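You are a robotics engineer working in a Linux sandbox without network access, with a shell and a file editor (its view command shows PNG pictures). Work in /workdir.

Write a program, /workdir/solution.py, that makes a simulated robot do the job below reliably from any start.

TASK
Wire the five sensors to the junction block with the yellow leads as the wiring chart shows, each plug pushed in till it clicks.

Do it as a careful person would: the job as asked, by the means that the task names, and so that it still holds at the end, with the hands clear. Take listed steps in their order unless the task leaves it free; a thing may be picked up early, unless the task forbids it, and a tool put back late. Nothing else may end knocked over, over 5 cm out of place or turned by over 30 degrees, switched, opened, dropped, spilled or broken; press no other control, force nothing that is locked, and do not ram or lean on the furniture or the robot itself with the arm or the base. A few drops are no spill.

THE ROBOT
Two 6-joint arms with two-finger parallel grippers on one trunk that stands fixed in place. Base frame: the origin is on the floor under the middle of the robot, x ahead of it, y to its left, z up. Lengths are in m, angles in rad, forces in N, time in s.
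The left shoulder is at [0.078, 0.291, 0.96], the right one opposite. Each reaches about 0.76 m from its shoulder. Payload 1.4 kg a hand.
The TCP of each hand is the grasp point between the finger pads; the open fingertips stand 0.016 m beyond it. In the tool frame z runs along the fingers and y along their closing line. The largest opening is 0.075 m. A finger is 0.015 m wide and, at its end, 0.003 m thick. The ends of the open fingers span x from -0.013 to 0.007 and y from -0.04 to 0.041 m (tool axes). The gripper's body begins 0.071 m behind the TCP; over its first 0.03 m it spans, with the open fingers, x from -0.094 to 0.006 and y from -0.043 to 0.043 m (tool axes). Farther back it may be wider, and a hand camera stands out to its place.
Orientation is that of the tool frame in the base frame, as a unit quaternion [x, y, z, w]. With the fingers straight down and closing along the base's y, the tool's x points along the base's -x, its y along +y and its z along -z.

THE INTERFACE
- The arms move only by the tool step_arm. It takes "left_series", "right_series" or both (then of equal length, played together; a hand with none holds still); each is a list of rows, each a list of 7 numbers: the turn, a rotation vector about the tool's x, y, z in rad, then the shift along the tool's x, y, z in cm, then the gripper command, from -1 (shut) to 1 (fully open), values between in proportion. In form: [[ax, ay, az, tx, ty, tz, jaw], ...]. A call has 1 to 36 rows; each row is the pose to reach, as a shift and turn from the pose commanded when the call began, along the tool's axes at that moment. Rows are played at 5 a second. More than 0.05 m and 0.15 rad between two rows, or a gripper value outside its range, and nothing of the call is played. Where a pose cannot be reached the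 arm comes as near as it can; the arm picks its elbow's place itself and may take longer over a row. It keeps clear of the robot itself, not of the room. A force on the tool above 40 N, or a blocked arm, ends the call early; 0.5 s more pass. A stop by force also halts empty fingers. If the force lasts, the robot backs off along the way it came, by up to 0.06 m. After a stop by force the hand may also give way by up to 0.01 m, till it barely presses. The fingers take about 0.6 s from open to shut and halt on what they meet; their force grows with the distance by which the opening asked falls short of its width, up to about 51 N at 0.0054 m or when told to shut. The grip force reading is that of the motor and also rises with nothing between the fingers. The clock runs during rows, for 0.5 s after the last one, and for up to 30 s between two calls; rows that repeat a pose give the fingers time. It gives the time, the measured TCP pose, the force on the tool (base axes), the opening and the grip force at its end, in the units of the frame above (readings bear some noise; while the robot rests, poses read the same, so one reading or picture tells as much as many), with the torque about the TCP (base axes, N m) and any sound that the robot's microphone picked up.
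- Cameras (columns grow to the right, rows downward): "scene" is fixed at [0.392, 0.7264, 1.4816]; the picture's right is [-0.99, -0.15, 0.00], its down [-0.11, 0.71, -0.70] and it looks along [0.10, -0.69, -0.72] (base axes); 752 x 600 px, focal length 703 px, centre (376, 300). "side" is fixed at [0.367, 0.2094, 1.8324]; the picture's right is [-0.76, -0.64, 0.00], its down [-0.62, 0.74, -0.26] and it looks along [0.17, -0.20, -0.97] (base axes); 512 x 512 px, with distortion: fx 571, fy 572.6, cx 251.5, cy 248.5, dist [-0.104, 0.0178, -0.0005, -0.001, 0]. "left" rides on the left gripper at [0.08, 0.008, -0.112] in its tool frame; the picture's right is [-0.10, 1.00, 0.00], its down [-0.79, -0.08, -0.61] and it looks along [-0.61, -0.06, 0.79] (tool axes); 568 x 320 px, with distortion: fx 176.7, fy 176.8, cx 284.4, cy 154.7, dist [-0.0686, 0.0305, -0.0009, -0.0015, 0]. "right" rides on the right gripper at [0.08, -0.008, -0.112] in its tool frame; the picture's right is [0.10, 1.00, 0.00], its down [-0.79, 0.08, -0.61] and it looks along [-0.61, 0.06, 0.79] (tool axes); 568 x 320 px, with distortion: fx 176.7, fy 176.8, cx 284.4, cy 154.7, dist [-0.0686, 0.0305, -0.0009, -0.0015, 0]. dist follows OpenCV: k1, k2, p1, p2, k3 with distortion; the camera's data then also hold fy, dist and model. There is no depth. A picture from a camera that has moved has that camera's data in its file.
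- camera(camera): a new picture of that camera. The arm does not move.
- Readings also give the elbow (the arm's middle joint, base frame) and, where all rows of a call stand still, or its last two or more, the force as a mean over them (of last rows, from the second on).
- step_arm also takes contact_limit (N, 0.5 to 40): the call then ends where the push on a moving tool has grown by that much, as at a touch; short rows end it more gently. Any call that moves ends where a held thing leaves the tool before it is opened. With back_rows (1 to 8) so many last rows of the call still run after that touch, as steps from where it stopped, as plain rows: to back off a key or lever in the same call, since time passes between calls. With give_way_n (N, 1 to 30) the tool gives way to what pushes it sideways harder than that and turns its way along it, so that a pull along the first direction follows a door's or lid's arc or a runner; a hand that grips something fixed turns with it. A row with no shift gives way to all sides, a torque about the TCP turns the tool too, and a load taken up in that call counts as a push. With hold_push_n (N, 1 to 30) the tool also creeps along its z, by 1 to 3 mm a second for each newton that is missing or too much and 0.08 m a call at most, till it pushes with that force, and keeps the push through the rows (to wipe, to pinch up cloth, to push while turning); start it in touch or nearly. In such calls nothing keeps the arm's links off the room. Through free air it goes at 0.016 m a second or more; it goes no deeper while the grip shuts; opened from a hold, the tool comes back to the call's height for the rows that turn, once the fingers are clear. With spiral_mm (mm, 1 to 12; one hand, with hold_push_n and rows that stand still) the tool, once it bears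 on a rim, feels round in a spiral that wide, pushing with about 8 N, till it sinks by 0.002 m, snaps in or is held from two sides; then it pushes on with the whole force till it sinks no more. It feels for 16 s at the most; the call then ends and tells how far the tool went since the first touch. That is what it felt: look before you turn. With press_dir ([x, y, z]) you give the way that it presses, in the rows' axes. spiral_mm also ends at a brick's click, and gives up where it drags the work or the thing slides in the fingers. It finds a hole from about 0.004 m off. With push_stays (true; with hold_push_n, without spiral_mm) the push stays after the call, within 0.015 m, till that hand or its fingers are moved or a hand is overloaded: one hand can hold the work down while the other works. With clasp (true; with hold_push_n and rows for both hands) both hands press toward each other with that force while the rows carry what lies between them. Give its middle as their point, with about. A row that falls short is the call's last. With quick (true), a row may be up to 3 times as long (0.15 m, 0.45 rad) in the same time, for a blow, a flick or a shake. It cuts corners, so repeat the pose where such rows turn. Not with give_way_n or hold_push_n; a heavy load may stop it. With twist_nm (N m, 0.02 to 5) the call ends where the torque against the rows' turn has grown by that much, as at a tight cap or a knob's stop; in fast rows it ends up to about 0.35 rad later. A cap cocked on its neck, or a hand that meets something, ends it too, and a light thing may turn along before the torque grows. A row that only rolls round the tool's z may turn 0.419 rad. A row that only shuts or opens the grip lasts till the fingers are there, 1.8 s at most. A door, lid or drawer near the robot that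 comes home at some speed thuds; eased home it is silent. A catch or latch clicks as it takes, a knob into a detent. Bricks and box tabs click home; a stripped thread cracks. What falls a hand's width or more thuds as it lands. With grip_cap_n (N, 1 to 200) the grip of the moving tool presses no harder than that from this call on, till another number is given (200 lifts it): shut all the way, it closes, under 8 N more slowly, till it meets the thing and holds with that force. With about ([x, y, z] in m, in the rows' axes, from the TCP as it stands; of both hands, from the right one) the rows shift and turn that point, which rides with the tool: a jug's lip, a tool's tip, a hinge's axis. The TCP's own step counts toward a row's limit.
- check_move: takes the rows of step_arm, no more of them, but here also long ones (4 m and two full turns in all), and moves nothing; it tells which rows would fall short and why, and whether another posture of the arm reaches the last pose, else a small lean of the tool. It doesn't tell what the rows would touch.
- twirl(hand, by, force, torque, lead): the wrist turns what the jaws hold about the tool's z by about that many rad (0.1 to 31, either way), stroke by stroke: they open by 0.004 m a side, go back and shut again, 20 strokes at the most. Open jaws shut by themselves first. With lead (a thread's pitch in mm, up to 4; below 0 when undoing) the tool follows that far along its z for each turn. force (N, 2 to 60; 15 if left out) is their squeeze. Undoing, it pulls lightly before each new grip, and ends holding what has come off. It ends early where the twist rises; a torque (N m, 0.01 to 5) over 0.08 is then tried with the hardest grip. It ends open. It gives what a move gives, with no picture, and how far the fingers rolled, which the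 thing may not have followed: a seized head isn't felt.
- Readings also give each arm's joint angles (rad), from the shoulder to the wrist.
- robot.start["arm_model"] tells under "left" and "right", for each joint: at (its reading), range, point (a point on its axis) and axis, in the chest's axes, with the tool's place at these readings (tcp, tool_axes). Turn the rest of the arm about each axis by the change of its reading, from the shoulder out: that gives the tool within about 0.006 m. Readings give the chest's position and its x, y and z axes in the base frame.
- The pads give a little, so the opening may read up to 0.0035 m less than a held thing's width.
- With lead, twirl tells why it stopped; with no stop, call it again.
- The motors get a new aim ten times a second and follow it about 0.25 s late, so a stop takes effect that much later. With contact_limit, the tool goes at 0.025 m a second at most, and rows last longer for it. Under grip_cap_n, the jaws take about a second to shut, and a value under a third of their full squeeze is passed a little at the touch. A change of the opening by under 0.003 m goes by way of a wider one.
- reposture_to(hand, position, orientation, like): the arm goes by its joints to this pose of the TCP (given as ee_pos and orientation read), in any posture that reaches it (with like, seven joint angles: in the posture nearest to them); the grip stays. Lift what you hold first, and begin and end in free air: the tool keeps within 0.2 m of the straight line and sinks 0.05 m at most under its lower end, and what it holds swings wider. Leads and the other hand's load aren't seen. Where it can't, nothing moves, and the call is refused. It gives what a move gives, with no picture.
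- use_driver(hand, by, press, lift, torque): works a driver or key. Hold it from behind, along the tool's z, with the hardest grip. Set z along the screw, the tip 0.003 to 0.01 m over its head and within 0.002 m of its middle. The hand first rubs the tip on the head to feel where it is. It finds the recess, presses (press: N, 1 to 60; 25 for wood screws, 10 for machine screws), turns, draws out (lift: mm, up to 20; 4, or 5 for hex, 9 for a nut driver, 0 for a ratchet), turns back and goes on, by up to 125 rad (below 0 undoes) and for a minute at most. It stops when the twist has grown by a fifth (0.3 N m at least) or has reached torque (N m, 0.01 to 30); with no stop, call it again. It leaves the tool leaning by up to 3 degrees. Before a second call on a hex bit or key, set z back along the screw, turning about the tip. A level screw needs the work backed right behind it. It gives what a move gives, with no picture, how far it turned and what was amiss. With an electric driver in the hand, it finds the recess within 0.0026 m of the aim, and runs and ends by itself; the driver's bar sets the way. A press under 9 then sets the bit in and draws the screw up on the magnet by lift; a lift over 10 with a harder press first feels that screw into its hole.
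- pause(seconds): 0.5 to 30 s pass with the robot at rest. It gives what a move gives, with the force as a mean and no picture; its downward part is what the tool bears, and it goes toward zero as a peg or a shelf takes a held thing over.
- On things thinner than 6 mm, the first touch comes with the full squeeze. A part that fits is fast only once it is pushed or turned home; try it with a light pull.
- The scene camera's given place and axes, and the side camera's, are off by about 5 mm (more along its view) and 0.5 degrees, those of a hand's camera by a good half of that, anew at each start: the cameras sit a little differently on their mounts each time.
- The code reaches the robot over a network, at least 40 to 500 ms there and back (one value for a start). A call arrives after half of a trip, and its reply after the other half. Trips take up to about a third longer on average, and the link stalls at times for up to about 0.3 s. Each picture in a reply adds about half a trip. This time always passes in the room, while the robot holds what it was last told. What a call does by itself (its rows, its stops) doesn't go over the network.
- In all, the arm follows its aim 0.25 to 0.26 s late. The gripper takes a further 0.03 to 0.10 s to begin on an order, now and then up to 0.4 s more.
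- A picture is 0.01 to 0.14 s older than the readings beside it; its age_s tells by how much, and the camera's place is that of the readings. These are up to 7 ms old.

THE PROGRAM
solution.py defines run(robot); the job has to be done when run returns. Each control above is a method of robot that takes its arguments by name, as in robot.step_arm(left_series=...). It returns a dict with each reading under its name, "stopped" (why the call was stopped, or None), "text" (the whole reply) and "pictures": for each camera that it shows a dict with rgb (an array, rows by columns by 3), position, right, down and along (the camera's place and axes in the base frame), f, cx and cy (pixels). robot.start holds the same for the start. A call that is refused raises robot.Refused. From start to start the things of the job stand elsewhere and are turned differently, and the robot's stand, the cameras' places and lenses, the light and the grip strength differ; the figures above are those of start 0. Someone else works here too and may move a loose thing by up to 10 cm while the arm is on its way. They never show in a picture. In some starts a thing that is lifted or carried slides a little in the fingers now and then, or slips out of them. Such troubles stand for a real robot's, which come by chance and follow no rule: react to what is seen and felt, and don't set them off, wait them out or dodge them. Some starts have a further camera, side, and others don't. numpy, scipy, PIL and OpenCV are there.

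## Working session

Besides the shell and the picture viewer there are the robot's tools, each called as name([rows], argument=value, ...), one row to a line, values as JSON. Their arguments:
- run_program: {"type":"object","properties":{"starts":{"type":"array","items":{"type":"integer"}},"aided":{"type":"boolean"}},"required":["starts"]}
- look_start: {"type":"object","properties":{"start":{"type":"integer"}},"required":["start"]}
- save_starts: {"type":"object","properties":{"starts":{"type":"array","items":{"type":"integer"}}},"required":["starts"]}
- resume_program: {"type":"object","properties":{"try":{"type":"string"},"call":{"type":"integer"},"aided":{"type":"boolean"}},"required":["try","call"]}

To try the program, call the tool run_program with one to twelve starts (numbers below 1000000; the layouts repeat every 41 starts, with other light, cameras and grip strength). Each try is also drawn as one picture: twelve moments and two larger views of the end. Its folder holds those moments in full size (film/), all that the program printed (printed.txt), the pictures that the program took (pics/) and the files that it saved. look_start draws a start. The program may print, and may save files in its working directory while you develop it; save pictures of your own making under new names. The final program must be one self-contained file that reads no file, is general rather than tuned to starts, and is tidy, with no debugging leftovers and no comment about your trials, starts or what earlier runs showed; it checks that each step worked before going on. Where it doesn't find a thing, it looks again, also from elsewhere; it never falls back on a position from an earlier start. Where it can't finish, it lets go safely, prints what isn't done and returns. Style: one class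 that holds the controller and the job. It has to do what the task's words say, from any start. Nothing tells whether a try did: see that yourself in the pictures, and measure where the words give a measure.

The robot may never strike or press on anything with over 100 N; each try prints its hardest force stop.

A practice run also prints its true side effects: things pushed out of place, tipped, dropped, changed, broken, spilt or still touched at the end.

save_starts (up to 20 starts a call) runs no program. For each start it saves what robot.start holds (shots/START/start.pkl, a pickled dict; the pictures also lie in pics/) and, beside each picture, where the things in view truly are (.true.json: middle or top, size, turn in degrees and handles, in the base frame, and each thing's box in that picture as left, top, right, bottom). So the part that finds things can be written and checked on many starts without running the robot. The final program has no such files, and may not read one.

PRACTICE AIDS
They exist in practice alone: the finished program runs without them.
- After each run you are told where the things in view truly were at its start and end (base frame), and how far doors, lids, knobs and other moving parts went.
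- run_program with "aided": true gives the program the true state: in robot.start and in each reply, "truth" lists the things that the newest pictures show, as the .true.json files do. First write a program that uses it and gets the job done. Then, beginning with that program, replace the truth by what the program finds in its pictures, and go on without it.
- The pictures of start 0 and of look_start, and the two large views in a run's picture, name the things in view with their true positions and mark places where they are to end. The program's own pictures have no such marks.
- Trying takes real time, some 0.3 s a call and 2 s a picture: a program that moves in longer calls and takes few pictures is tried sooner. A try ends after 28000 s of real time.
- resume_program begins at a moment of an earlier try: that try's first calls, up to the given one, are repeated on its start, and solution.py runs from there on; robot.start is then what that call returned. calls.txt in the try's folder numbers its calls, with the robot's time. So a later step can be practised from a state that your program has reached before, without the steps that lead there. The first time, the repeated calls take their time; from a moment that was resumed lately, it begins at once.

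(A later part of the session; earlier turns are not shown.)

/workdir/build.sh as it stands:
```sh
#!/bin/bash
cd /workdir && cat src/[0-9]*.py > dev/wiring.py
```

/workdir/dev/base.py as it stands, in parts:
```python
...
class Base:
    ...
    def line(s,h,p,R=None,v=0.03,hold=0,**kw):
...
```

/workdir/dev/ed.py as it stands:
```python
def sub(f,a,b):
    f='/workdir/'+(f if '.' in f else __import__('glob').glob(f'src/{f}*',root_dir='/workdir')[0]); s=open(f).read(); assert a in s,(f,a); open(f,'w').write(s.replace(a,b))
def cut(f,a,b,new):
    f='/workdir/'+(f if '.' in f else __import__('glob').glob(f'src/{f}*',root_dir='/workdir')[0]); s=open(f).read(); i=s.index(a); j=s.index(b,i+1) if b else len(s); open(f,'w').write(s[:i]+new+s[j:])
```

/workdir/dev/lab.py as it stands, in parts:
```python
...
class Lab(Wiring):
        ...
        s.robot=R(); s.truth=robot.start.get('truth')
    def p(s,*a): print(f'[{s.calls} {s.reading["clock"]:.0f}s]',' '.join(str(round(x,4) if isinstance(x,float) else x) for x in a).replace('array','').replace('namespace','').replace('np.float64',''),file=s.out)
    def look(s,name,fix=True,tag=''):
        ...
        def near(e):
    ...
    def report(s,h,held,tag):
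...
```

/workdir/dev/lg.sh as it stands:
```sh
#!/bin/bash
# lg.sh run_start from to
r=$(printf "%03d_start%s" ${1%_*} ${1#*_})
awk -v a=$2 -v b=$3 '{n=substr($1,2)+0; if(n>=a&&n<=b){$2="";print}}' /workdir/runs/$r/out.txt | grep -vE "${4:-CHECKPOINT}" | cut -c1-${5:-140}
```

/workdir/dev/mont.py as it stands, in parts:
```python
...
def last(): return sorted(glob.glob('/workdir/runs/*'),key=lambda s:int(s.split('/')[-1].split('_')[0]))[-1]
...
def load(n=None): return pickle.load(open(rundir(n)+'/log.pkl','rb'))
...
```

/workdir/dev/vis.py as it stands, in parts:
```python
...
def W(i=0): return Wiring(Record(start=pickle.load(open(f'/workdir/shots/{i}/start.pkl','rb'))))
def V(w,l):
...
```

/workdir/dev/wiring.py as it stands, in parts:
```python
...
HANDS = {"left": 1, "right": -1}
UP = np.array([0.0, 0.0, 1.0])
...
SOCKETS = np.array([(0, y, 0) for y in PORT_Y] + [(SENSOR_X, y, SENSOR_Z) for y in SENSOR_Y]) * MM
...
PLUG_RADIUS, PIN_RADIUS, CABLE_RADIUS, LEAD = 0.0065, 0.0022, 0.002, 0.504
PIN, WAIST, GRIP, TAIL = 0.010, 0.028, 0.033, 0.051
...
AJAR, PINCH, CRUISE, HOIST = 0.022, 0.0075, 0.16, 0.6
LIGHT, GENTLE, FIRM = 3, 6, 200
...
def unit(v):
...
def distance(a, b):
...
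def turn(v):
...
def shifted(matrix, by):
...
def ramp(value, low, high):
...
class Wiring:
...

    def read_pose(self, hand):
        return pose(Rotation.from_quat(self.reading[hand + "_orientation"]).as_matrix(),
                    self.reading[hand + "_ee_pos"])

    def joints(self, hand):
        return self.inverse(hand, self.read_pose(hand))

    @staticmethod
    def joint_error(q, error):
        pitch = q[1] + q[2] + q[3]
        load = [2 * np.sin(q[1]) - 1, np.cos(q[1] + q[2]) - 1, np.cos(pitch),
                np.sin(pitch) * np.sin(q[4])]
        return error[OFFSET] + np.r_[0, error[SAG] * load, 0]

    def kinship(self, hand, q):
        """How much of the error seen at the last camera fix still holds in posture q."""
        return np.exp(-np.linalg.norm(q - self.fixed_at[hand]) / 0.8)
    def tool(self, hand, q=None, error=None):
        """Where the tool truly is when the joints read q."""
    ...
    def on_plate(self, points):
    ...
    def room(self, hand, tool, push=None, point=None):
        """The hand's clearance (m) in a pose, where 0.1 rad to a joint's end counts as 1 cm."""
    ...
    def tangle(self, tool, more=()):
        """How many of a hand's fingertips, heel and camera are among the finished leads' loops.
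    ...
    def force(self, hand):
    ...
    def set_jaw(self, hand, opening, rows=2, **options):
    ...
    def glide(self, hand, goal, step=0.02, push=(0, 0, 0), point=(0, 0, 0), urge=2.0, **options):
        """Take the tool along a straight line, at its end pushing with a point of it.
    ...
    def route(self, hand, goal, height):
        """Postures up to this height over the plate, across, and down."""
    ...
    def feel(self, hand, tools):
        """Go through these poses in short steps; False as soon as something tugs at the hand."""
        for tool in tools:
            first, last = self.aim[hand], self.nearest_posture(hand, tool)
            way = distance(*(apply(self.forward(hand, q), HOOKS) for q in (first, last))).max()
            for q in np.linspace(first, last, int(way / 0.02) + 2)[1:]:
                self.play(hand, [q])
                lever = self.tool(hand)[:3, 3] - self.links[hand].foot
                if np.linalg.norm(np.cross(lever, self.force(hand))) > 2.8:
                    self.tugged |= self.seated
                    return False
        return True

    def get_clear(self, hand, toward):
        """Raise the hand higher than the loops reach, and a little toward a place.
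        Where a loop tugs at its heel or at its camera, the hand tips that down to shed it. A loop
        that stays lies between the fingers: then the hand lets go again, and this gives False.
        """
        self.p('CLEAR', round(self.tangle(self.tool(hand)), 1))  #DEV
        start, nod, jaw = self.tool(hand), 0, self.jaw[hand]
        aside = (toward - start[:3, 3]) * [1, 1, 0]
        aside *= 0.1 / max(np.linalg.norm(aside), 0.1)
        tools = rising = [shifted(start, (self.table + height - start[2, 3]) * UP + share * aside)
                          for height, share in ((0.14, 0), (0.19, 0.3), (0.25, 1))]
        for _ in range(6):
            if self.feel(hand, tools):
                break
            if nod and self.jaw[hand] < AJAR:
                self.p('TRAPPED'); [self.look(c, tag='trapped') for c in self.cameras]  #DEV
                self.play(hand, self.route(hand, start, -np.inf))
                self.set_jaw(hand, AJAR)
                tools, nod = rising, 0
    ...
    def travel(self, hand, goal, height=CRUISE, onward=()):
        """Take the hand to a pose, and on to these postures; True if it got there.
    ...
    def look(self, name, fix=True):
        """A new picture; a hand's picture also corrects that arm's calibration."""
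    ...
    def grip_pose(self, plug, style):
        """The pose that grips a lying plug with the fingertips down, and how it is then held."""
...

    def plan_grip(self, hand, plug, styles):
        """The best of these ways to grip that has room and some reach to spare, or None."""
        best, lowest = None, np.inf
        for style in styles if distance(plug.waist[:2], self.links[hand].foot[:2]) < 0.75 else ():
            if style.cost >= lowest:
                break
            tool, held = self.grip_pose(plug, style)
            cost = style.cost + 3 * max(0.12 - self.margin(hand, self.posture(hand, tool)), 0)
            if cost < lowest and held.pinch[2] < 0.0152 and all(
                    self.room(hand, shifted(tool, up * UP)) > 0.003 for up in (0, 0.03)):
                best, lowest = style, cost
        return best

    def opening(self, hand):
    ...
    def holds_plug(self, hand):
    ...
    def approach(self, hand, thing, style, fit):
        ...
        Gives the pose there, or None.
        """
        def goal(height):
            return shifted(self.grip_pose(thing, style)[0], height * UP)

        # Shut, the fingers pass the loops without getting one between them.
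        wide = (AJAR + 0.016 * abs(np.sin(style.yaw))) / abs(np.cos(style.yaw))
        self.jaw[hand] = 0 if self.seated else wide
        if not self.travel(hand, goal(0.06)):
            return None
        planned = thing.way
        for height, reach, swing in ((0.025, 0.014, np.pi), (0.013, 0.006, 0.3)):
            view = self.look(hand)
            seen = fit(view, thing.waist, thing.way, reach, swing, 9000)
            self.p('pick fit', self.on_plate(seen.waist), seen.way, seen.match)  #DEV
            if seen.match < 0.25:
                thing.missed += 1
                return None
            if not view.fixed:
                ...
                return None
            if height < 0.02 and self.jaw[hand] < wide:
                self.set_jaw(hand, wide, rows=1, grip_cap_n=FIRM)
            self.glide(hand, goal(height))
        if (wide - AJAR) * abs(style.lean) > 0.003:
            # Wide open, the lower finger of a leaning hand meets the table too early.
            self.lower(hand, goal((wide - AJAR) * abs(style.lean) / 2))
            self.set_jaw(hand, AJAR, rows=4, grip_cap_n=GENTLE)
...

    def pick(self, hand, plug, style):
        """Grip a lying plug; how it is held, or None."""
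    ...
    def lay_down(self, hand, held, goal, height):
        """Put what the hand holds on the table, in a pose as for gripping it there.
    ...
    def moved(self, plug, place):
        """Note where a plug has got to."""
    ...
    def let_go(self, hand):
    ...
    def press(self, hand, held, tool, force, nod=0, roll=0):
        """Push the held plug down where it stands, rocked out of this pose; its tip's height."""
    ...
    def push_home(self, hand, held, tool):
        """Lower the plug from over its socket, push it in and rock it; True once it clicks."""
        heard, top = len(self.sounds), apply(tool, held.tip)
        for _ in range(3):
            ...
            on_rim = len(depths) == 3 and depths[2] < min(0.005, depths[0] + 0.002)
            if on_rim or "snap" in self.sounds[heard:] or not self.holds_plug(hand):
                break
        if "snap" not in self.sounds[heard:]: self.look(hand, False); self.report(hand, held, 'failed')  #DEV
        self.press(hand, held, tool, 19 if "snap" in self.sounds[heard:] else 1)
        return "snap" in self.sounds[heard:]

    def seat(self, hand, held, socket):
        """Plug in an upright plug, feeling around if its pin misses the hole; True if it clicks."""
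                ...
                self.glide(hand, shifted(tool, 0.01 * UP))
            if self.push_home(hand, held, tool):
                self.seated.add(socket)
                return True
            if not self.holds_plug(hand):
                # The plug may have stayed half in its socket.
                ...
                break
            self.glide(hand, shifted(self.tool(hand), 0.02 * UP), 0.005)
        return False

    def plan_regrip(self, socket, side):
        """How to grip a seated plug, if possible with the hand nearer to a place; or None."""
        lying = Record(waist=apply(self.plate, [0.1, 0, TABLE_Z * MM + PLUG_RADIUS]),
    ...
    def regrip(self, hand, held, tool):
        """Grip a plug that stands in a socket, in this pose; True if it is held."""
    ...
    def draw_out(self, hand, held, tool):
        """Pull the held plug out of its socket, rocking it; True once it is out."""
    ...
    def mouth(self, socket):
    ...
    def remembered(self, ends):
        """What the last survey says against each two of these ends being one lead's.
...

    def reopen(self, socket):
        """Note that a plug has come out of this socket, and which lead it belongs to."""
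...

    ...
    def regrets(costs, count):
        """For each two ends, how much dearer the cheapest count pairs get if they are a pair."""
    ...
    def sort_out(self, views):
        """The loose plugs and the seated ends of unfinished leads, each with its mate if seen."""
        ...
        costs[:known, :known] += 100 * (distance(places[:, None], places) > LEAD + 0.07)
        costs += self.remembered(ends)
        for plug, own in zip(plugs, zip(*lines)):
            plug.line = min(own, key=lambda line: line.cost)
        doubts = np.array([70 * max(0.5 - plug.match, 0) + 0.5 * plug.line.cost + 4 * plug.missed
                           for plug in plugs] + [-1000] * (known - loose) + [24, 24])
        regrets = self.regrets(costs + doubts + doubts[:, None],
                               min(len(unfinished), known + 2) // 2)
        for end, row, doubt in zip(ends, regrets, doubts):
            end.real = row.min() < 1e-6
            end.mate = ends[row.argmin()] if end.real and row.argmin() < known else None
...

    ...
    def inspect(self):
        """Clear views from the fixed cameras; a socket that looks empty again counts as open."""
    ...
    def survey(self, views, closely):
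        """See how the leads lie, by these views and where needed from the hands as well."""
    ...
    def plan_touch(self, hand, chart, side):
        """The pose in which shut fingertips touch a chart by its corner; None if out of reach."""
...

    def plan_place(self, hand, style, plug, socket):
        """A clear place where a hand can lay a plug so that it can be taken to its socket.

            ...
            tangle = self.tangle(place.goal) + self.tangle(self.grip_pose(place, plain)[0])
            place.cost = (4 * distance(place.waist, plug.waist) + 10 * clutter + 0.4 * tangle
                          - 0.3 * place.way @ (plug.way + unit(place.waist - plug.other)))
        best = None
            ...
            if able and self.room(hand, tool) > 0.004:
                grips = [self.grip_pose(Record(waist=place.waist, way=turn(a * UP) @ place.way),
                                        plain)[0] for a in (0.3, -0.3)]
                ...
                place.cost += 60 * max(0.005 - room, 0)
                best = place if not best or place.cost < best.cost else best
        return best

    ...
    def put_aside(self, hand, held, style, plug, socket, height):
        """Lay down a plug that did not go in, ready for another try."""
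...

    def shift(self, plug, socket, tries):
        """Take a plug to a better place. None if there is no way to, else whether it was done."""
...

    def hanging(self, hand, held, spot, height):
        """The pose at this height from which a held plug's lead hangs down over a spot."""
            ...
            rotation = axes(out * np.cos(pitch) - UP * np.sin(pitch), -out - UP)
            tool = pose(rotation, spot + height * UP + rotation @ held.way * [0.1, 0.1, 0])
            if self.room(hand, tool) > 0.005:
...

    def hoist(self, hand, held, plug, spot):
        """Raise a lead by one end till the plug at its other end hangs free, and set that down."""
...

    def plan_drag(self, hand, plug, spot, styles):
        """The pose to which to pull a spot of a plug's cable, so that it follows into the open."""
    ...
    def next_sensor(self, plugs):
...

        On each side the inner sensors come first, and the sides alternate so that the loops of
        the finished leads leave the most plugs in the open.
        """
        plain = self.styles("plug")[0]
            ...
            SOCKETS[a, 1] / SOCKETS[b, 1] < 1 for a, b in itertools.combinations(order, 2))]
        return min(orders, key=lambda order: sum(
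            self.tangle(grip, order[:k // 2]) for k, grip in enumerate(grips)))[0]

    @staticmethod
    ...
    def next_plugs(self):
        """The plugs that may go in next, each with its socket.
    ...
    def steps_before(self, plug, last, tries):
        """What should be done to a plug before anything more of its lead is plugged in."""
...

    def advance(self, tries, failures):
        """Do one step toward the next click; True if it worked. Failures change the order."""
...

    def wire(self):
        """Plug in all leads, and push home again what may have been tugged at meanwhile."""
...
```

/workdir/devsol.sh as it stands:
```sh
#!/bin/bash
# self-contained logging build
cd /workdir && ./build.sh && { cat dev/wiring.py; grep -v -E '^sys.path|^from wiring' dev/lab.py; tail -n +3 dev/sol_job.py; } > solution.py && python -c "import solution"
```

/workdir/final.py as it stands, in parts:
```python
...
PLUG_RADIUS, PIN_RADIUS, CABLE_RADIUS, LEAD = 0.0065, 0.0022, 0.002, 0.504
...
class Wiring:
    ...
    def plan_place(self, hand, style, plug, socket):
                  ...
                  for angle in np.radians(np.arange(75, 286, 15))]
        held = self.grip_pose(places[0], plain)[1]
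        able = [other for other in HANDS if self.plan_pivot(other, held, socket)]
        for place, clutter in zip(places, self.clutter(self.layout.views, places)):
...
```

View /workdir/tmp/m.png

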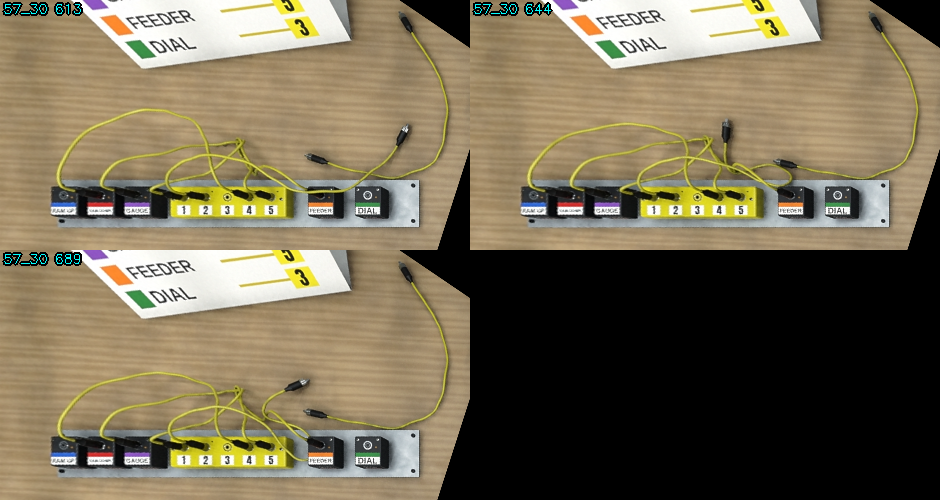

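```bash
cd /workdir && cat > e.py <<'E'
import sys; sys.path.insert(0,'dev')
from ed import *
# 1 approach
sub('50','''        if not self.travel(hand, goal(0.06)):
            return None
''','''        if not self.travel(hand, shifted(goal(0.06), -0.016 * turn(style.yaw * UP) @ thing.way)):
            return None
''')
sub('50','''            if height < 0.02 and self.jaw[hand] < wide:
                self.set_jaw(hand, wide, rows=1, grip_cap_n=FIRM)
            self.glide(hand, goal(height))
''','''            self.glide(hand, goal(height))
            if self.jaw[hand] < wide:
                self.set_jaw(hand, wide, rows=1, grip_cap_n=FIRM)
''')
# 5 beside the socket
sub('50','''        """Lower the plug from over its socket, push it in and rock it; True once it clicks."""
''','''        """Lower the plug from over its socket, push it in and rock it.

        True once it clicks, None if it goes down beside the socket.
        """
''')
sub('50','''            if on_rim or "snap" in self.sounds[heard:] or not self.holds_plug(hand):
                break
        if "snap" not in self.sounds[heard:]: self.look(hand, False); self.report(hand, held, 'failed')  #DEV
        self.press(hand, held, tool, 19 if "snap" in self.sounds[heard:] else 1)
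        return "snap" in self.sounds[heard:]
''','''            clicked, beside = "snap" in self.sounds[heard:], depths[-1] > 0.014 + 0.0004 * push[0]
            if clicked or on_rim or beside or not self.holds_plug(hand):
                break
        if not clicked: self.look(hand, False); self.report(hand, held, 'failed')  #DEV
        self.press(hand, held, tool, 19 if clicked else 1)
        return "snap" in self.sounds[heard:] or (None if beside else False)
''')
sub('50','''            if self.push_home(hand, held, tool):
                self.seated.add(socket)
                return True
''','''            clicked = self.push_home(hand, held, tool)
            if clicked:
                self.seated.add(socket)
                return True
''')
sub('50','''            self.glide(hand, shifted(self.tool(hand), 0.02 * UP), 0.005)
        return False
''','''            self.glide(hand, shifted(self.tool(hand), 0.02 * UP), 0.005)
            if clicked is None:
                break
        return False
''')
# 3 mate of a seated end
sub('60','''        costs += self.remembered(ends)
        for plug, own in zip(plugs, zip(*lines)):
            plug.line = min(own, key=lambda line: line.cost)
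''','''        costs += self.remembered(ends)
        for index, (plug, own) in enumerate(zip(plugs, zip(*lines))):
            plug.line = min(own, key=lambda line: line.cost)
            # From where its line ends, the rest of a cable reaches only a socket that is near.
            far = 15 * ramp(plug.line.cost, 12, 4) * ramp(
                distance(places[loose:], plug.line.points[-1]), 0.22, 0.3)
            costs[index, loose:known] += far
            costs[loose:known, index] += far
''')
sub('70','rotation @ held.way * [0.1, 0.1, 0]','rotation @ held.way * [0.04, 0.04, 0]')
E
python e.py && ./build.sh && cat > t62.py <<'E'
# replay surveys of a logged run offline: the mate of each seated end
import sys,glob; sys.path.insert(0,'/workdir/dev')
from vis import *
for run in sys.argv[1:]:
    run,_,sel=run.partition(':')
    d='runs/%03d_start%s'%(int(run.split('_')[0]),run.split('_')[1]); L=load(run); print('==',run)
    for n in sorted(int(f.split('_')[-1][:-4]) for f in glob.glob(d+'/state_*.pkl')):
        if sel and n not in eval(sel): continue
        w=W(0); st=pickle.load(open(f'{d}/state_{n}.pkl','rb'))
        if len(st['seated'])%2==0: continue
        views=[V(w,l) for l in L if l['cam'] not in HANDS and n<int(l['tag'].split()[0])<=n+2]
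        w.__dict__.update(st); w.p=lambda *a:None
        if not views: continue
        lay=w.sort_out(views)
        if not lay: continue
        for i,e in enumerate(lay.ends):
            if e.socket is not None:
                c=[(lay.regrets[i,j],p) for j,p in enumerate(lay.ends) if p.socket is None]; c.sort(key=lambda x:x[0])
                print(n,e.socket,' | '.join('%.0f,%.0f r%.0f d%.0f l%.0f'%(*(1000*w.on_plate(p.waist)[:2]),r,1000*distance(p.line.points[-1],e.waist),p.line.cost) for r,p in c[:2]))
E
python t62.py 57_28:'range(0,1000)' 57_26 57_27 57_29 57_31 57_32 57_33
```

```text
== 57_28
82 4 163,-256 r0 d158 l1 | 98,-269 r21 d160 l1
262 2 75,-17 r0 d233 l5 | -30,-530 r26 d541 l10
312 2 170,-211 r0 d138 l9 | 31,-529 r33 d546 l10
397 2 63,-314 r0 d207 l7 | 123,-352 r26 d179 l1
442 2 172,-379 r0 d203 l6 | 30,-529 r34 d549 l10
560 0 112,164 r0 d212 l2 | 159,269 r34 d160 l2
767 3 157,277 r0 d122 l2 | 142,362 r34 d240 l2
830 3 130,301 r0 d162 l7 | 180,278 r4 d614 l28
858 3 173,340 r0 d183 l2 | 129,301 r1 d160 l7
951 3 134,255 r0 d108 l3 | 130,330 r0 d154 l2
== 57_26
388 0 99,252 r0 d106 l5 | 107,369 r20 d103 l7
493 4 78,-196 r0 d178 l1 | 159,-286 r34 d158 l1
591 3 139,174 r0 d77 l1 | 159,261 r33 d172 l2
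806 2 158,-200 r0 d234 l1 | 110,419 r26 d223 l7
925 1 199,196 r0 d253 l3 | 95,363 r16 d171 l7
== 57_27
76 0 67,377 r0 d113 l2 | 106,389 r5 d115 l2
196 4 147,-187 r0 d177 l2 | 171,-344 r27 d160 l8
320 3 105,281 r0 d139 l2 | 172,-343 r38 d184 l4
471 2 181,-272 r0 d190 l3 | 226,-187 r41 d223 l4
641 1 206,249 r0 d86 l2
== 57_29
138 0 109,360 r0 d185 l4 | 156,383 r18 d186 l3
279 4 59,-214 r0 d169 l1 | 67,-398 r41 d107 l1
378 3 115,180 r0 d201 l2 | 209,351 r47 d256 l3
409 3 90,167 r0 d200 l1 | 209,350 r46 d255 l3
611 2 219,-179 r0 d218 l1 | 153,-176 r30 d183 l1
726 1 218,361 r0 d211 l5 | 31,337 r33 d489 l28
734 1 220,358 r0 d214 l5 | 33,337 r34 d507 l28
742 1 221,357 r0 d207 l5 | 3,128 r26 d203 l8
773 1 177,386 r0 d194 l5 | 32,337 r31 d534 l28
== 57_31
114 4 60,-231 r0 d165 l1 | 131,-314 r36 d135 l2
221 2 119,-346 r0 d170 l2 | 205,-344 r35 d218 l2
347 0 153,212 r0 d231 l2 | 184,201 r21 d240 l2
449 3 194,233 r0 d242 l1 | 192,427 r20 d530 l27
577 1 190,421 r0 d213 l4 | 29,338 r41 d270 l25
585 1 192,418 r0 d211 l4 | 28,337 r38 d354 l25
593 1 191,417 r0 d209 l4 | -136,463 r35 d672 l28
621 1 105,349 r0 d204 l3 | 27,338 r27 d368 l25
627 1 108,345 r0 d200 l4 | 29,339 r35 d372 l25
== 57_32
80 0 61,375 r0 d139 l0 | 134,352 r27 d142 l1
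180 3 112,303 r0 d198 l1 | 134,352 r22 d216 l1
201 3 113,304 r0 d198 l2 | 134,352 r29 d216 l1
222 3 112,304 r0 d197 l1 | 134,352 r35 d217 l1
264 3 83,378 r0 d218 l1 | 134,352 r42 d205 l1
281 3 90,382 r0 d223 l5 | 362,229 r42 d686 l18
392 1 143,336 r0 d184 l1 | 362,229 r38 d648 l18
573 4 210,-187 r0 d242 l1 | 195,-338 r36 d218 l1
581 4 217,-183 r0 d243 l3 | 361,229 r39 d710 l18
600 4 108,-266 r0 d177 l1 | 362,229 r45 d706 l18
717 2 211,-337 r0 d192 l2 | 29,-342 r31 d229 l8
725 2 213,-332 r0 d189 l3 | 29,-343 r35 d230 l8
== 57_33
77 0 63,206 r0 d162 l1 | 205,219 r23 d212 l1
168 3 72,365 r0 d218 l1 | 119,303 r48 d170 l1
176 3 72,359 r0 d214 l1 | 119,302 r51 d170 l1
183 3 72,359 r0 d214 l1 | 117,303 r51 d170 l1
212 3 105,384 r0 d234 l2 | 117,302 r44 d165 l1
322 1 122,336 r0 d194 l2 | 206,225 r39 d70 l1
495 4 107,-347 r0 d166 l0 | 265,385 r63 d353 l1
597 2 280,-201 r0 d223 l1
603 2 281,-202 r0 d224 l1
622 2 160,-337 r0 d197 l1
```

```bash
cd /workdir && dev/lg.sh 57_28 767 835 'CHECKPOINT|gentle' 170; python dev/tv.py scene 2 '57_28:range(767,835)'
```

```text
[769  survey 2 sure margin 24 1s
[769  PLUG 6 [ 0.1569 0.2769 -0.0255] [0.3164 0.9486 0. ] ('left', (0.0), 0.35, (0.0))
[772  pick fit [ 0.1545 0.2721 -0.0255] [0.3792 0.9253 0. ] 0.3526
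[774  pick fit [ 0.1571 0.2711 -0.0255] [0.314 0.9494 0. ] 0.2779
[778  landed [-2.9 0.4 -1.5] [0.8 0.5 0. ] [-2. 0.3 5.5]
[780  shut 0.0122 57.7 [-1.4 0.8 -1.4] [0.8 0.2 0. ]
[781  lifted est [30.7 -0. 21.8] 70 0 tilt 90
[782  seen est [31.8 1.7 24.1] 67 0.32 tilt 86
[782  pivot plan (5, 0, 0.28)
[782  CLEAR 0.9
[793  SHED 1.2 [0.1251 0.1957 0.1851] [ 4.7 -0.3 8.9] [0.14, -0.06, -0.22]
[809  TRAPPED
[826  ASIDE [ 0.11 0.3714 -0.0156] 0.0221
[832  survey 2 UNSURE 130,301:m0.45l7 single margin 2 1s
```

View /workdir/tmp/m.png

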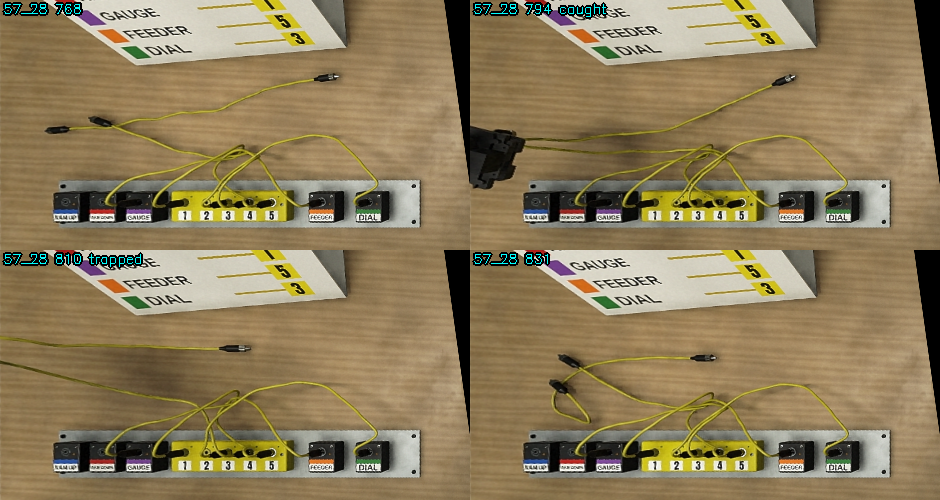

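```bash
cd /workdir && grep -H "SHED" runs/0[45]*/out.txt | sed 's/runs.//; s/.out.txt//' | cut -c1-150 | tail -40; head -c 1500 runs/057_start28/calls.txt | tail -5; ls runs/057_start28 | head -30 | tr '\n' ' '
```

```text
043_start14:[245 465s] SHED 1.3 [ 0.0449 -0.1181  0.1222] [6.3 6.8 1.2] [-0.05, 0.03, 0.0]
044_start14:[245 464s] SHED 0.076 [ 0.0443 -0.1185  0.1206] [0.5, -0.8, -0.9] [-0.07, -0.02, -0.01]
044_start14:[255 478s] SHED 0.293 [ 0.0382 -0.0931  0.1518] [-2.1, -2.4, -1.8] [-0.04, 0.0, -0.05]
044_start14:[264 488s] SHED 0.3863 [ 0.0326 -0.0935  0.147 ] [-2.7, -2.9, -1.0] [0.01, 0.01, -0.01]
044_start14:[273 500s] SHED 0.8995 [ 0.0505 -0.0494  0.1529] [-7.1, -5.8, -3.2] [0.03, -0.08, 0.03]
044_start14:[282 512s] SHED 0.982 [ 0.046  -0.045   0.1541] [-7.7, -6.4, -2.8] [0.02, -0.03, 0.0]
045_start6:[338 620s] SHED 0.1684 [ 0.0685 -0.1103  0.1137] [-3.6, -3.1, -1.3] [-0.03, -0.03, -0.04]
045_start6:[347 634s] SHED -0.0657 [ 0.0465 -0.1064  0.1548] [1.8, 2.0, 1.1] [-0.02, 0.04, -0.04]
045_start6:[356 654s] SHED 0.0728 [0.0009 0.06   0.2304] [3.5, 0.5, 1.1] [-0.05, -0.03, -0.03]
045_start6:[367 668s] SHED -0.1615 [ 0.0393 -0.0629  0.1561] [1.7, 1.4, -0.1] [-0.04, -0.04, 0.02]
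045_start6:[377 691s] SHED 0.2169 [ 0.025  -0.0611  0.1473] [-1.8, -1.3, -1.0] [0.02, -0.01, 0.02]
045_start6:[403 734s] SHED 0.4047 [ 0.026  -0.0042  0.1547] [-3.3, -2.0, -1.3] [-0.01, -0.02, 0.01]
045_start6:[414 747s] SHED 0.3105 [-0.0221 -0.0113  0.1545] [-3.5, -1.7, -2.2] [0.0, -0.07, -0.02]
046_start13:[450 744s] SHED -0.0662 [ 0.0796 -0.1814  0.1052] [1.8, 0.4, 0.1] [-0.06, -0.03, -0.02]
050_start10:[607 986s] SHED -1.2 [ 0.0397 -0.3215  0.1594] [ 3.4  6.4 -4.8] [-0.02, -0.11, -0.15]
050_start10:[627 1004s] SHED 1.2 [ 0.0942 -0.1862  0.2212] [10.1 -2.6  1.7] [0.1, -0.01, 0.04]
050_start13:[594 972s] SHED -1.2 [ 0.0987 -0.1418  0.2049] [-5.  -3.9 -5. ] [0.15, -0.36, 0.06]
050_start14:[245 409s] SHED -1.2 [0.172  0.1958 0.2241] [-8.5  4.  -5.7] [-0.11, -0.4, -0.08]
050_start14:[258 421s] SHED 1.2 [0.1378 0.0446 0.1911] [-11.4  -1.   -2.7] [0.02, -0.2, 0.02]
050_start14:[271 434s] SHED -1.2 [0.1589 0.2484 0.2152] [-7.6  6.6 -2.3] [-0.17, -0.28, -0.02]
050_start14:[274 436s] SHED 1.2 [0.159  0.2502 0.1869] [ 9.3 -6.   0.5] [0.09, 0.12, -0.01]
050_start14:[665 1002s] SHED -1.2 [ 0.0598 -0.31    0.1655] [ 4.8  6.5 -5.9] [-0.04, -0.18, -0.07]
050_start14:[726 1112s] SHED -1.2 [ 0.0852 -0.2849  0.1477] [-5.4  1.6 -5.7] [-0.04, -0.1, -0.1]
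050_start15:[622 879s] SHED -1.2 [0.0578 0.0098 0.1447] [  5.5 -12.5  -6.8] [0.1, -0.06, 0.1]
050_start15:[625 880s] SHED 1.2 [0.0564 0.0094 0.1433] [  4.6 -10.1  -4.6] [0.04, -0.01, 0.03]
050_start15:[629 882s] SHED -1.2 [0.0592 0.0094 0.1308] [-6.6  2.7 -4.2] [-0.13, -0.07, 0.03]
050_start15:[638 888s] SHED 1.2 [0.0836 0.0355 0.0775] [-1.7 -7.3 -1.2] [-0.13, 0.17, -0.02]
050_start15:[651 899s] SHED -1.2 [ 0.0268 -0.0658  0.09  ] [ 4.3  1.8 -4.7] [0.17, -0.03, -0.06]
050_start17:[734 1509s] SHED -1.2 [0.0359 0.0109 0.1458] [ -3.1   7.  -10.2] [-0.03, -0.15, -0.05]
050_start17:[754 1528s] SHED 1.2 [ 0.0772 -0.1361  0.1621] [-1.6  1.7 -6.2] [0.02, -0.05, 0.1]
050_start19:[1731 3077s] SHED -1.2 [0.1706 0.1888 0.2076] [-12.3  -4.6  -6.5] [0.02, 0.02, -0.15]
050_start19:[1743 3088s] SHED 1.2 [0.2631 0.1376 0.1716] [ 1.8 -5.7 -2. ] [0.12, 0.04, -0.21]
052_start23:[638 1078s] SHED -1.2 [ 0.0976 -0.2239  0.1621] [-7.7 -4.4 -4.9] [0.17, -0.59, 0.03]
052_start23:[767 1282s] SHED -1.2 [ 0.0922 -0.3182  0.1593] [-11.    0.8  -5.7] [-0.04, -0.56, -0.03]
052_start24:[244 533s] SHED -1.2 [0.0833 0.1474 0.1394] [-14.1   1.9  -9. ] [-0.04, -0.06, 0.0]
052_start24:[259 548s] SHED 1.2 [0.1608 0.049  0.1325] [-5.4  2.7 -7.7] [-0.16, -0.31, 0.0]
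052_start24:[282 573s] SHED -1.2 [0.1091 0.1641 0.1777] [-4.   1.8 -6.1] [0.06, -0.16, -0.05]
052_start24:[298 591s] SHED 1.2 [0.1581 0.0358 0.1374] [-7.   2.1 -5.2] [-0.14, -0.13, 0.07]
052_start24:[319 613s] SHED -1.2 [0.1015 0.1269 0.1966] [-5.4  3.1 -6. ] [-0.01, -0.11, -0.09]
057_start28:[793 1196s] SHED 1.2 [0.1251 0.1957 0.1851] [ 4.7 -0.3  8.9] [0.14, -0.06, -0.22]
77 149.1 s step_arm
78 150.3 s step_arm
79 152.6 s step_arm
80 154.0 s step_arm
8calls.txt film film.png log.pkl out.txt pics printed.txt solution.py state_1044.pkl state_1138.pkl state_1218.pkl state_1238.pkl state_1257.pkl state_1288.pkl state_129.pkl state_1412.pkl state_1452.pkl state_1525.pkl state_1796.pkl state_208.pkl state_215.pkl state_26.pkl state_262.pkl state_28.pkl state_312.pkl state_397.pkl state_442.pkl state_496.pkl state_560.pkl state_633.pkl 
```

```bash
cd /workdir && cat > e.py <<'E'
import sys; sys.path.insert(0,'dev')
from ed import *
cut('60','''        for index, (plug, own) in enumerate(zip(plugs, zip(*lines))):''','''        doubts = np.array''','''        for plug, own in zip(plugs, zip(*lines)):
            plug.line = min(own, key=lambda line: line.cost)
''')
cut('60','    def reopen(','    @staticmethod\n    def regrets','''    def expect(self, place, socket):
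        """Note that the plug which turns up near this place ends the lead in that socket."""
        layout = self.layout
        stale = [end.socket == socket for end in layout.ends]
        layout.regrets[stale] = layout.regrets[:, stale] = 100
        layout.ends[:0] = [Record(waist=end, socket=socket) for end in (place, self.mouth(socket))]
        layout.regrets = np.pad(layout.regrets, (2, 0), constant_values=100)
        layout.regrets[[0, 1], [1, 0]] = 0

    def reopen(self, socket):
        """Note that a plug has come out of this socket."""
        self.seated.remove(socket)
        self.tugged = set(self.seated)
        if self.layout and self.wiring[socket] in self.seated:
            self.expect(self.mouth(socket), self.wiring[socket])

''')
sub('60','stale = [end.socket == socket for end in layout.ends]','stale = [index for index, end in enumerate(layout.ends) if end.socket == socket]')
sub('20','''                if np.linalg.norm(np.cross(lever, self.force(hand))) > 2.8:
''','''                tug = np.minimum(self.force(hand), [np.inf, np.inf, 0])
                if np.linalg.norm(np.cross(lever, tug)) > 2.8:
''')
sub('20','((0.14, 0), (0.19, 0.3), (0.25, 1))','((0.14, 0.15), (0.19, 0.5), (0.25, 1))')
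# places
sub('70','''            place.cost = (4 * distance(place.waist, plug.waist) + 10 * clutter + 0.4 * tangle
''','''            trip = distance(place.waist, self.mouth(socket) if hung else plug.waist)
            place.cost = ((1.5 if hung else 4) * trip + 10 * clutter + 0.4 * tangle
''')
cut('70','''                grips = [self.grip_pose(Record(waist=place.waist''','''                best = place if''','''                room = max(self.leeway(other, place) for other in able)
                place.cost += 60 * max(0.005 - room, 0)
''')
sub('70','''    def plan_place(self''','''    def leeway(self, hand, place):
        """A hand's room to grip a plug that is laid here and springs a little aside."""
        out = unit((place.waist - self.links[hand].foot) * [1, 1, 0])
        plugs = [Record(waist=place.waist + away * out, way=turn(angle * UP) @ place.way)
                 for angle, away in ((0.3, 0), (-0.3, 0), (0, 0.035))]
        return min(self.room(hand, self.grip_pose(plug, self.styles("plug")[0])[0])
                   for plug in plugs)

    def plan_place(self''')
cut('70','    def shift(self','    def hanging','''    def movers(self, plug, socket, tries):
        """The hands that can move a plug toward a socket, the best first, each with its grip."""
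        styles = {hand: self.plan_grip(hand, plug, self.styles("shift", tries)) for hand in HANDS}
        hands = sorted(filter(styles.get, HANDS),
                       key=lambda hand: styles[hand].cost - 2 * HANDS[hand] * SOCKETS[socket, 1])
        return [(hand, styles[hand]) for hand in hands]

    def shift(self, plug, socket, tries):
        """Take a plug to a better place. None if there is no way to, else whether it was done."""
        for hand, style in self.movers(plug, socket, tries):
            place = self.plan_place(hand, style, plug, socket)
            if place:
                self.p('SHIFT', self.on_plate(plug.waist), repr(hand), (style.yaw, style.tilt, style.lean), self.on_plate(place.waist), place.way)  #DEV
                held = self.pick(hand, plug, style)
                if held:
                    self.moved(plug, self.lay_down(hand, held, place.goal, 0.02))
                return bool(held)
        return None

''')
cut('70','    def hoist(self','    def plan_drag','''    def hoist(self, hand, held, spot):
        """Raise a lead by one end till the plug at its other end hangs free, and set that down."""
        self.p('hoist', self.on_plate(spot))  #DEV
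        if not self.get_clear(hand, spot):
            return False
        top, low = (self.hanging(hand, held, spot, height) for height in (HOIST, 0.7 * HOIST))
        if not self.feel(hand, [self.tool(hand, q) for q in self.route(hand, top, -np.inf)]):
            return False
        self.look('scene', tag='top')  #DEV
        self.travel(hand, low)
        self.look('scene', tag='down')  #DEV
        return True

    def rehang(self, plug, socket, tries):
        """Move a plug by hanging it from its mate. None if there is no way to, else if it went."""
        mate = plug.mate
        if plug.tied or not mate:
            return mate and self.replug(plug, socket)
        for hand, style in self.movers(mate, socket, tries):
            place = self.plan_place(hand, None, plug, socket)
            if place:
                self.p('REHANG', self.on_plate(plug.waist), repr(hand), self.on_plate(mate.waist))  #DEV
                held = self.pick(hand, mate, style)
                if not held:
                    return False
                done = self.hoist(hand, held, place.waist)
                if done:
                    self.moved(plug, place.waist)
                mate.other = plug.waist
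                self.put_aside(hand, held, style, mate, self.wiring[socket], 0.02)
                return done
        return None

    def replug(self, plug, socket):
        """Hang a plug from its seated mate, which comes out of its socket for that time."""
        mate = plug.mate
        grip = self.plan_regrip(mate.socket, self.mouth(socket))
        place = grip and self.plan_place(grip[0], None, plug, socket)
        if not place:
            return None
        hand, held, _ = grip
        self.at_mouth = mate.waist; self.p('REPLUG', self.on_plate(plug.waist), repr(hand), mate.socket)  #DEV
        if not (self.regrip(*grip) and self.draw_out(*grip)):
            self.tugged.add(mate.socket)
            self.let_go(hand)
            return False
        self.seated.remove(mate.socket)
        self.sounds = []
        done = self.hoist(hand, held, place.waist)
        self.report(hand, held, 'drawn')  #DEV
        if not self.seat(hand, held, mate.socket):
            mate.way, mate.other = -self.plate[:3, 0], place.waist
            self.put_aside(hand, held, self.styles("plug")[0], mate, mate.socket, CRUISE)
            return False
        self.let_go(hand)
        if done:
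            self.expect(place.waist, mate.socket)
        return done

''')
sub('70','''        On each side the inner sensors come first, and the sides alternate so that the loops of
        the finished leads leave the most plugs in the open.
''','''        On each side the inner sensors come first. The side is one that the first lead reaches into,
        and such that the loops of the finished leads leave the most plugs in the open.
''')
sub('70','''        return min(orders, key=lambda order: sum(
            self.tangle(grip, order[:k // 2]) for k, grip in enumerate(grips)))[0]
''','''        lead = self.on_plate([plugs[0].waist, plugs[0].other])[:, 1]
        short = ramp(np.outer(np.sign(SOCKETS[:, 1]), lead).max(1), 0, -0.12)
        return min(orders, key=lambda order: 4 * short[order[0]] + sum(
            self.tangle(grip, order[:k // 2]) for k, grip in enumerate(grips)))[0]
''')
cut('70','    def advance(self','    def wire(','''    def advance(self, history, failures):
        """Do one step toward the next click; which it was, and whether it worked.

        The history holds the same of the steps since the last click: what was of no use comes last.
        """
        def cost(step, first, each):
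            return first + each * sum(1 if done else 1.3 for old, done in history if old == step)

        tries, ends = len(history), self.next_plugs()[::-1 if failures // 6 % 2 else 1]
        costs = {self.plug_in: -1 if failures % 5 < 2 else 100, self.shift: cost(self.shift, 0, 1),
                 self.rehang: cost(self.rehang, 2.4, 2), self.drag: cost(self.drag, 3.5, 2)}
        steps = [(step, end) for end in ends
                 for step in self.steps_before(end[0], end is ends[-1], tries)]
        steps += [(step, end) for end in ends if end[0].real
                  for step in sorted(costs, key=costs.get)]
        for step, (plug, socket) in steps:
            done = step(plug, socket, tries)
            if done is not None:
                return step, done
        return None, False

    def plug_all(self):
        """Plug in lead after lead, for as long as that makes headway; True once all are in."""
        history, failures, most = [], 0, len(self.seated)
        views = self.inspect()
        while len(history) < 24 and len(self.seated) < len(SOCKETS):
            self.survey(views, closely=failures > 1)
            step, done = self.advance(history, failures) if self.layout else (None, False)
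            failures = 0 if done else failures + 1
            views = self.inspect()
            history = [] if len(self.seated) > most else history + [(step, done)]
            most = max(most, len(self.seated))
        return len(self.seated) == len(SOCKETS)

''')
E
python e.py && ./build.sh && ./devsol.sh && cat > t63.py <<'E'
# offline: what the planner would do from a checkpoint
import sys,glob; sys.path.insert(0,'/workdir/dev')
from vis import *
for run in sys.argv[1:]:
    run,_,n=run.partition(':')
    d='runs/%03d_start%s'%(int(run.split('_')[0]),run.split('_')[1]); L=load(run)
    n=max(k for k in (int(f.split('_')[-1][:-4]) for f in glob.glob(d+'/state_*.pkl')) if k<=int(n))
    w=W(0); st=pickle.load(open(f'{d}/state_{n}.pkl','rb'))
    views=[V(w,l) for l in L if l['cam'] not in HANDS and n<int(l['tag'].split()[0])<=n+2]
    w.__dict__.update(st); w.p=lambda *a:print(' ',*a); w.layout=w.sort_out(views)
    w.pick=w.regrip=w.let_go=w.pick_cable=lambda *a:None
    print('==',run,n); h=[]
    for k in range(5):
        t=time.time(); s,_=w.advance(h,2); h.append((s,True)); print('    %.1fs'%(time.time()-t))
    e=[e for e in w.layout.ends if e.socket is not None]
    if e: w.expect(e[0].mate.waist+[0.03,0.03,0],e[0].socket); lay=w.sort_out(views); print([(e.socket,e.margin) for e in lay.ends if e.socket is not None])
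E
python t63.py 57_30:614 57_30:690 57_30:552 | cut -c1-170 | sed 's/np.float64//g'
```

```text
== 57_30 612
  SHIFT [ 0.1302 -0.3269 -0.0255] 'right' ((3.141592653589793), -0.3, (0.0)) [ 0.085  -0.14   -0.0255] [-0.0049 -1.      0.    ]
    1.6s
  SHIFT [ 0.1302 -0.3269 -0.0255] 'right' ((3.141592653589793), -0.3, (0.0)) [ 0.085  -0.14   -0.0255] [-0.0049 -1.      0.    ]
    1.6s
  SHIFT [ 0.1302 -0.3269 -0.0255] 'right' ((3.141592653589793), -0.3, (0.0)) [ 0.085  -0.14   -0.0255] [-0.0049 -1.      0.    ]
    1.6s
  REPLUG [ 0.1302 -0.3269 -0.0255] 'left' 1
    1.0s
  SHIFT [ 0.1302 -0.3269 -0.0255] 'right' ((3.141592653589793), -0.3, (0.0)) [ 0.085  -0.14   -0.0255] [-0.0049 -1.      0.    ]
    1.0s
[(1, (17.735763222369997))]
== 57_30 688
  SHIFT [ 0.1297 -0.1159 -0.0255] 'left' ((3.141592653589793), -0.8, (-0.13)) [ 0.085   0.38   -0.0255] [ 0.254  -0.9672  0.    ]
    0.8s
  SHIFT [ 0.1297 -0.1159 -0.0255] 'left' ((3.141592653589793), -0.8, (-0.26)) [ 0.085   0.38   -0.0255] [ 0.254  -0.9672  0.    ]
    0.8s
  SHIFT [ 0.1297 -0.1159 -0.0255] 'left' ((3.141592653589793), -0.8, (-0.13)) [ 0.085   0.3    -0.0255] [ 0.254  -0.9672  0.    ]
    0.8s
  REPLUG [ 0.1297 -0.1159 -0.0255] 'left' 1
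    0.8s
  SHIFT [ 0.1297 -0.1159 -0.0255] 'left' ((3.141592653589793), -0.8, (-0.26)) [ 0.085   0.38   -0.0255] [ 0.254  -0.9672  0.    ]
    0.8s
[(1, (15.968505506353722))]
== 57_30 550
  SHIFT [ 0.1478 -0.2789 -0.0255] 'right' ((3.141592653589793), -0.3, (0.0)) [ 0.085  -0.3    -0.0255] [0.2636 0.9646 0.    ]
    0.9s
  SHIFT [ 0.1478 -0.2789 -0.0255] 'right' ((3.141592653589793), -0.3, (0.13)) [ 0.085  -0.3    -0.0255] [0.2636 0.9646 0.    ]
    0.9s
  SHIFT [ 0.1478 -0.2789 -0.0255] 'right' ((3.141592653589793), -0.3, (0.0)) [ 0.085  -0.3    -0.0255] [0.2636 0.9646 0.    ]
    0.9s
  REHANG [ 0.1478 -0.2789 -0.0255] 'right' [ 0.1186 -0.3023 -0.0255]
    1.0s
  SHIFT [ 0.1478 -0.2789 -0.0255] 'right' ((3.141592653589793), -0.3, (0.13)) [ 0.085  -0.3    -0.0255] [0.2636 0.9646 0.    ]
    0.7s
```

```bash
cd /workdir && cat > e.py <<'E'
import sys; sys.path.insert(0,'dev')
from ed import *
sub('70','''        held = self.grip_pose(places[0], plain)[1]
''','''        places = [place for place in places if not plug.tied
                  or distance(place.waist - 0.07 * place.way, plug.other) < 0.75 * LEAD]
        if not places:
            return None
        held = self.grip_pose(places[0], plain)[1]
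''')
E
python e.py; ./final.sh; awk 'length>100{print FILENAME":"FNR": "$0}' final.py; cat final.sh devsol.sh
```

```text
final.py: 1135 too long
final.py: 1139 too long
final.py: 1144 too long
final.py: 1345 too long
final.py: 1798 too long
2228 final.py
final.py:1135:         """Ways to grip, the best first: a plug to plug it in, to shift it or to pull, or a cable."""
final.py:1139:             yaws = np.add.outer([0] if kind == "pull" else [0, np.pi], np.linspace(-1, 1, 9)).ravel()
final.py:1144:         return sorted((Record(yaw=yaw, tilt=tilt, lean=lean, back=back, radius=radius, toe=toe * tilt,
final.py:1345:         least = min(LIGHT + 2 * (self.opening(hand) > 0.013) + float(self.wall_misses.sum()), GENTLE)
final.py:1798:         now, before = (self.plan_touch(hand, chart, side) for chart in (self.chart, self.chart_home))
#!/bin/bash
# the self-contained program
cd /workdir && cat src/[0-9]*.py | grep -v -E '#DEV$|view.support = ' > final.py
python -m pyflakes final.py 2>/dev/null; awk 'length>100{print FILENAME": "FNR" too long"}' final.py; grep -n -E 'self\.(p|report|err)\(|truth|at_mouth' final.py; python -c "import final"; wc -l final.py
#!/bin/bash
# self-contained logging build
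cd /workdir && ./build.sh && { cat dev/wiring.py; grep -v -E '^sys.path|^from wiring' dev/lab.py; tail -n +3 dev/sol_job.py; } > solution.py && python -c "import solution"
```

```bash
cd /workdir && cat > e.py <<'E'
import sys; sys.path.insert(0,'dev')
from ed import *
cut('50','''        """Ways to grip, the best first''','''    def plan_grip''','''        """Ways to grip, the best first: to "plug" in, "shift" or "pull" a plug, or a "cable"."""
        yaws, leans = np.array([0, 0.25, -0.25]), np.array([0, 0.13, -0.13, 0.26, -0.26])
        tilts, back, radius, toe = (0.35, 0.25, 0.12), GRIP, PLUG_RADIUS, 0
        if kind != "plug":
            yaws = np.linspace(-1, 1, 9)
            yaws = yaws if kind == "pull" else np.r_[yaws, yaws + np.pi]
            tilts, back, radius, toe = (0, 0.4, -0.3, -0.55, -0.8), WAIST, CABLE_RADIUS, -0.006
        if kind in ("shift", "pull"):
            leans, radius = np.r_[leans, 0.38, -0.38], PLUG_RADIUS
            back = (WAIST, 0.017, 0.036)[tries % 3]
        styles = [Record(yaw=yaw, tilt=tilt, lean=lean, back=back, radius=radius, toe=toe * tilt,
                         cost=1.5 * abs(np.sin(yaw)) + 1.5 * abs(lean) + abs(tilt - tilts[0]))
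                  for yaw, tilt, lean in itertools.product(yaws, tilts, leans)]
        return sorted(styles, key=lambda style: style.cost)

''')
sub('50','''        least = min(LIGHT + 2 * (self.opening(hand) > 0.013) + float(self.wall_misses.sum()), GENTLE)
''','''        harder = 2 * (self.opening(hand) > 0.013) + float(self.wall_misses.sum())
        least = min(LIGHT + harder, GENTLE)
''')
sub('65','''        now, before = (self.plan_touch(hand, chart, side) for chart in (self.chart, self.chart_home))
''','''        now = self.plan_touch(hand, self.chart, side)
        before = self.plan_touch(hand, self.chart_home, side)
''')
E
python e.py; ./final.sh; ./devsol.sh; cp -r src src_bak_058
```

```text
2231 final.py
```

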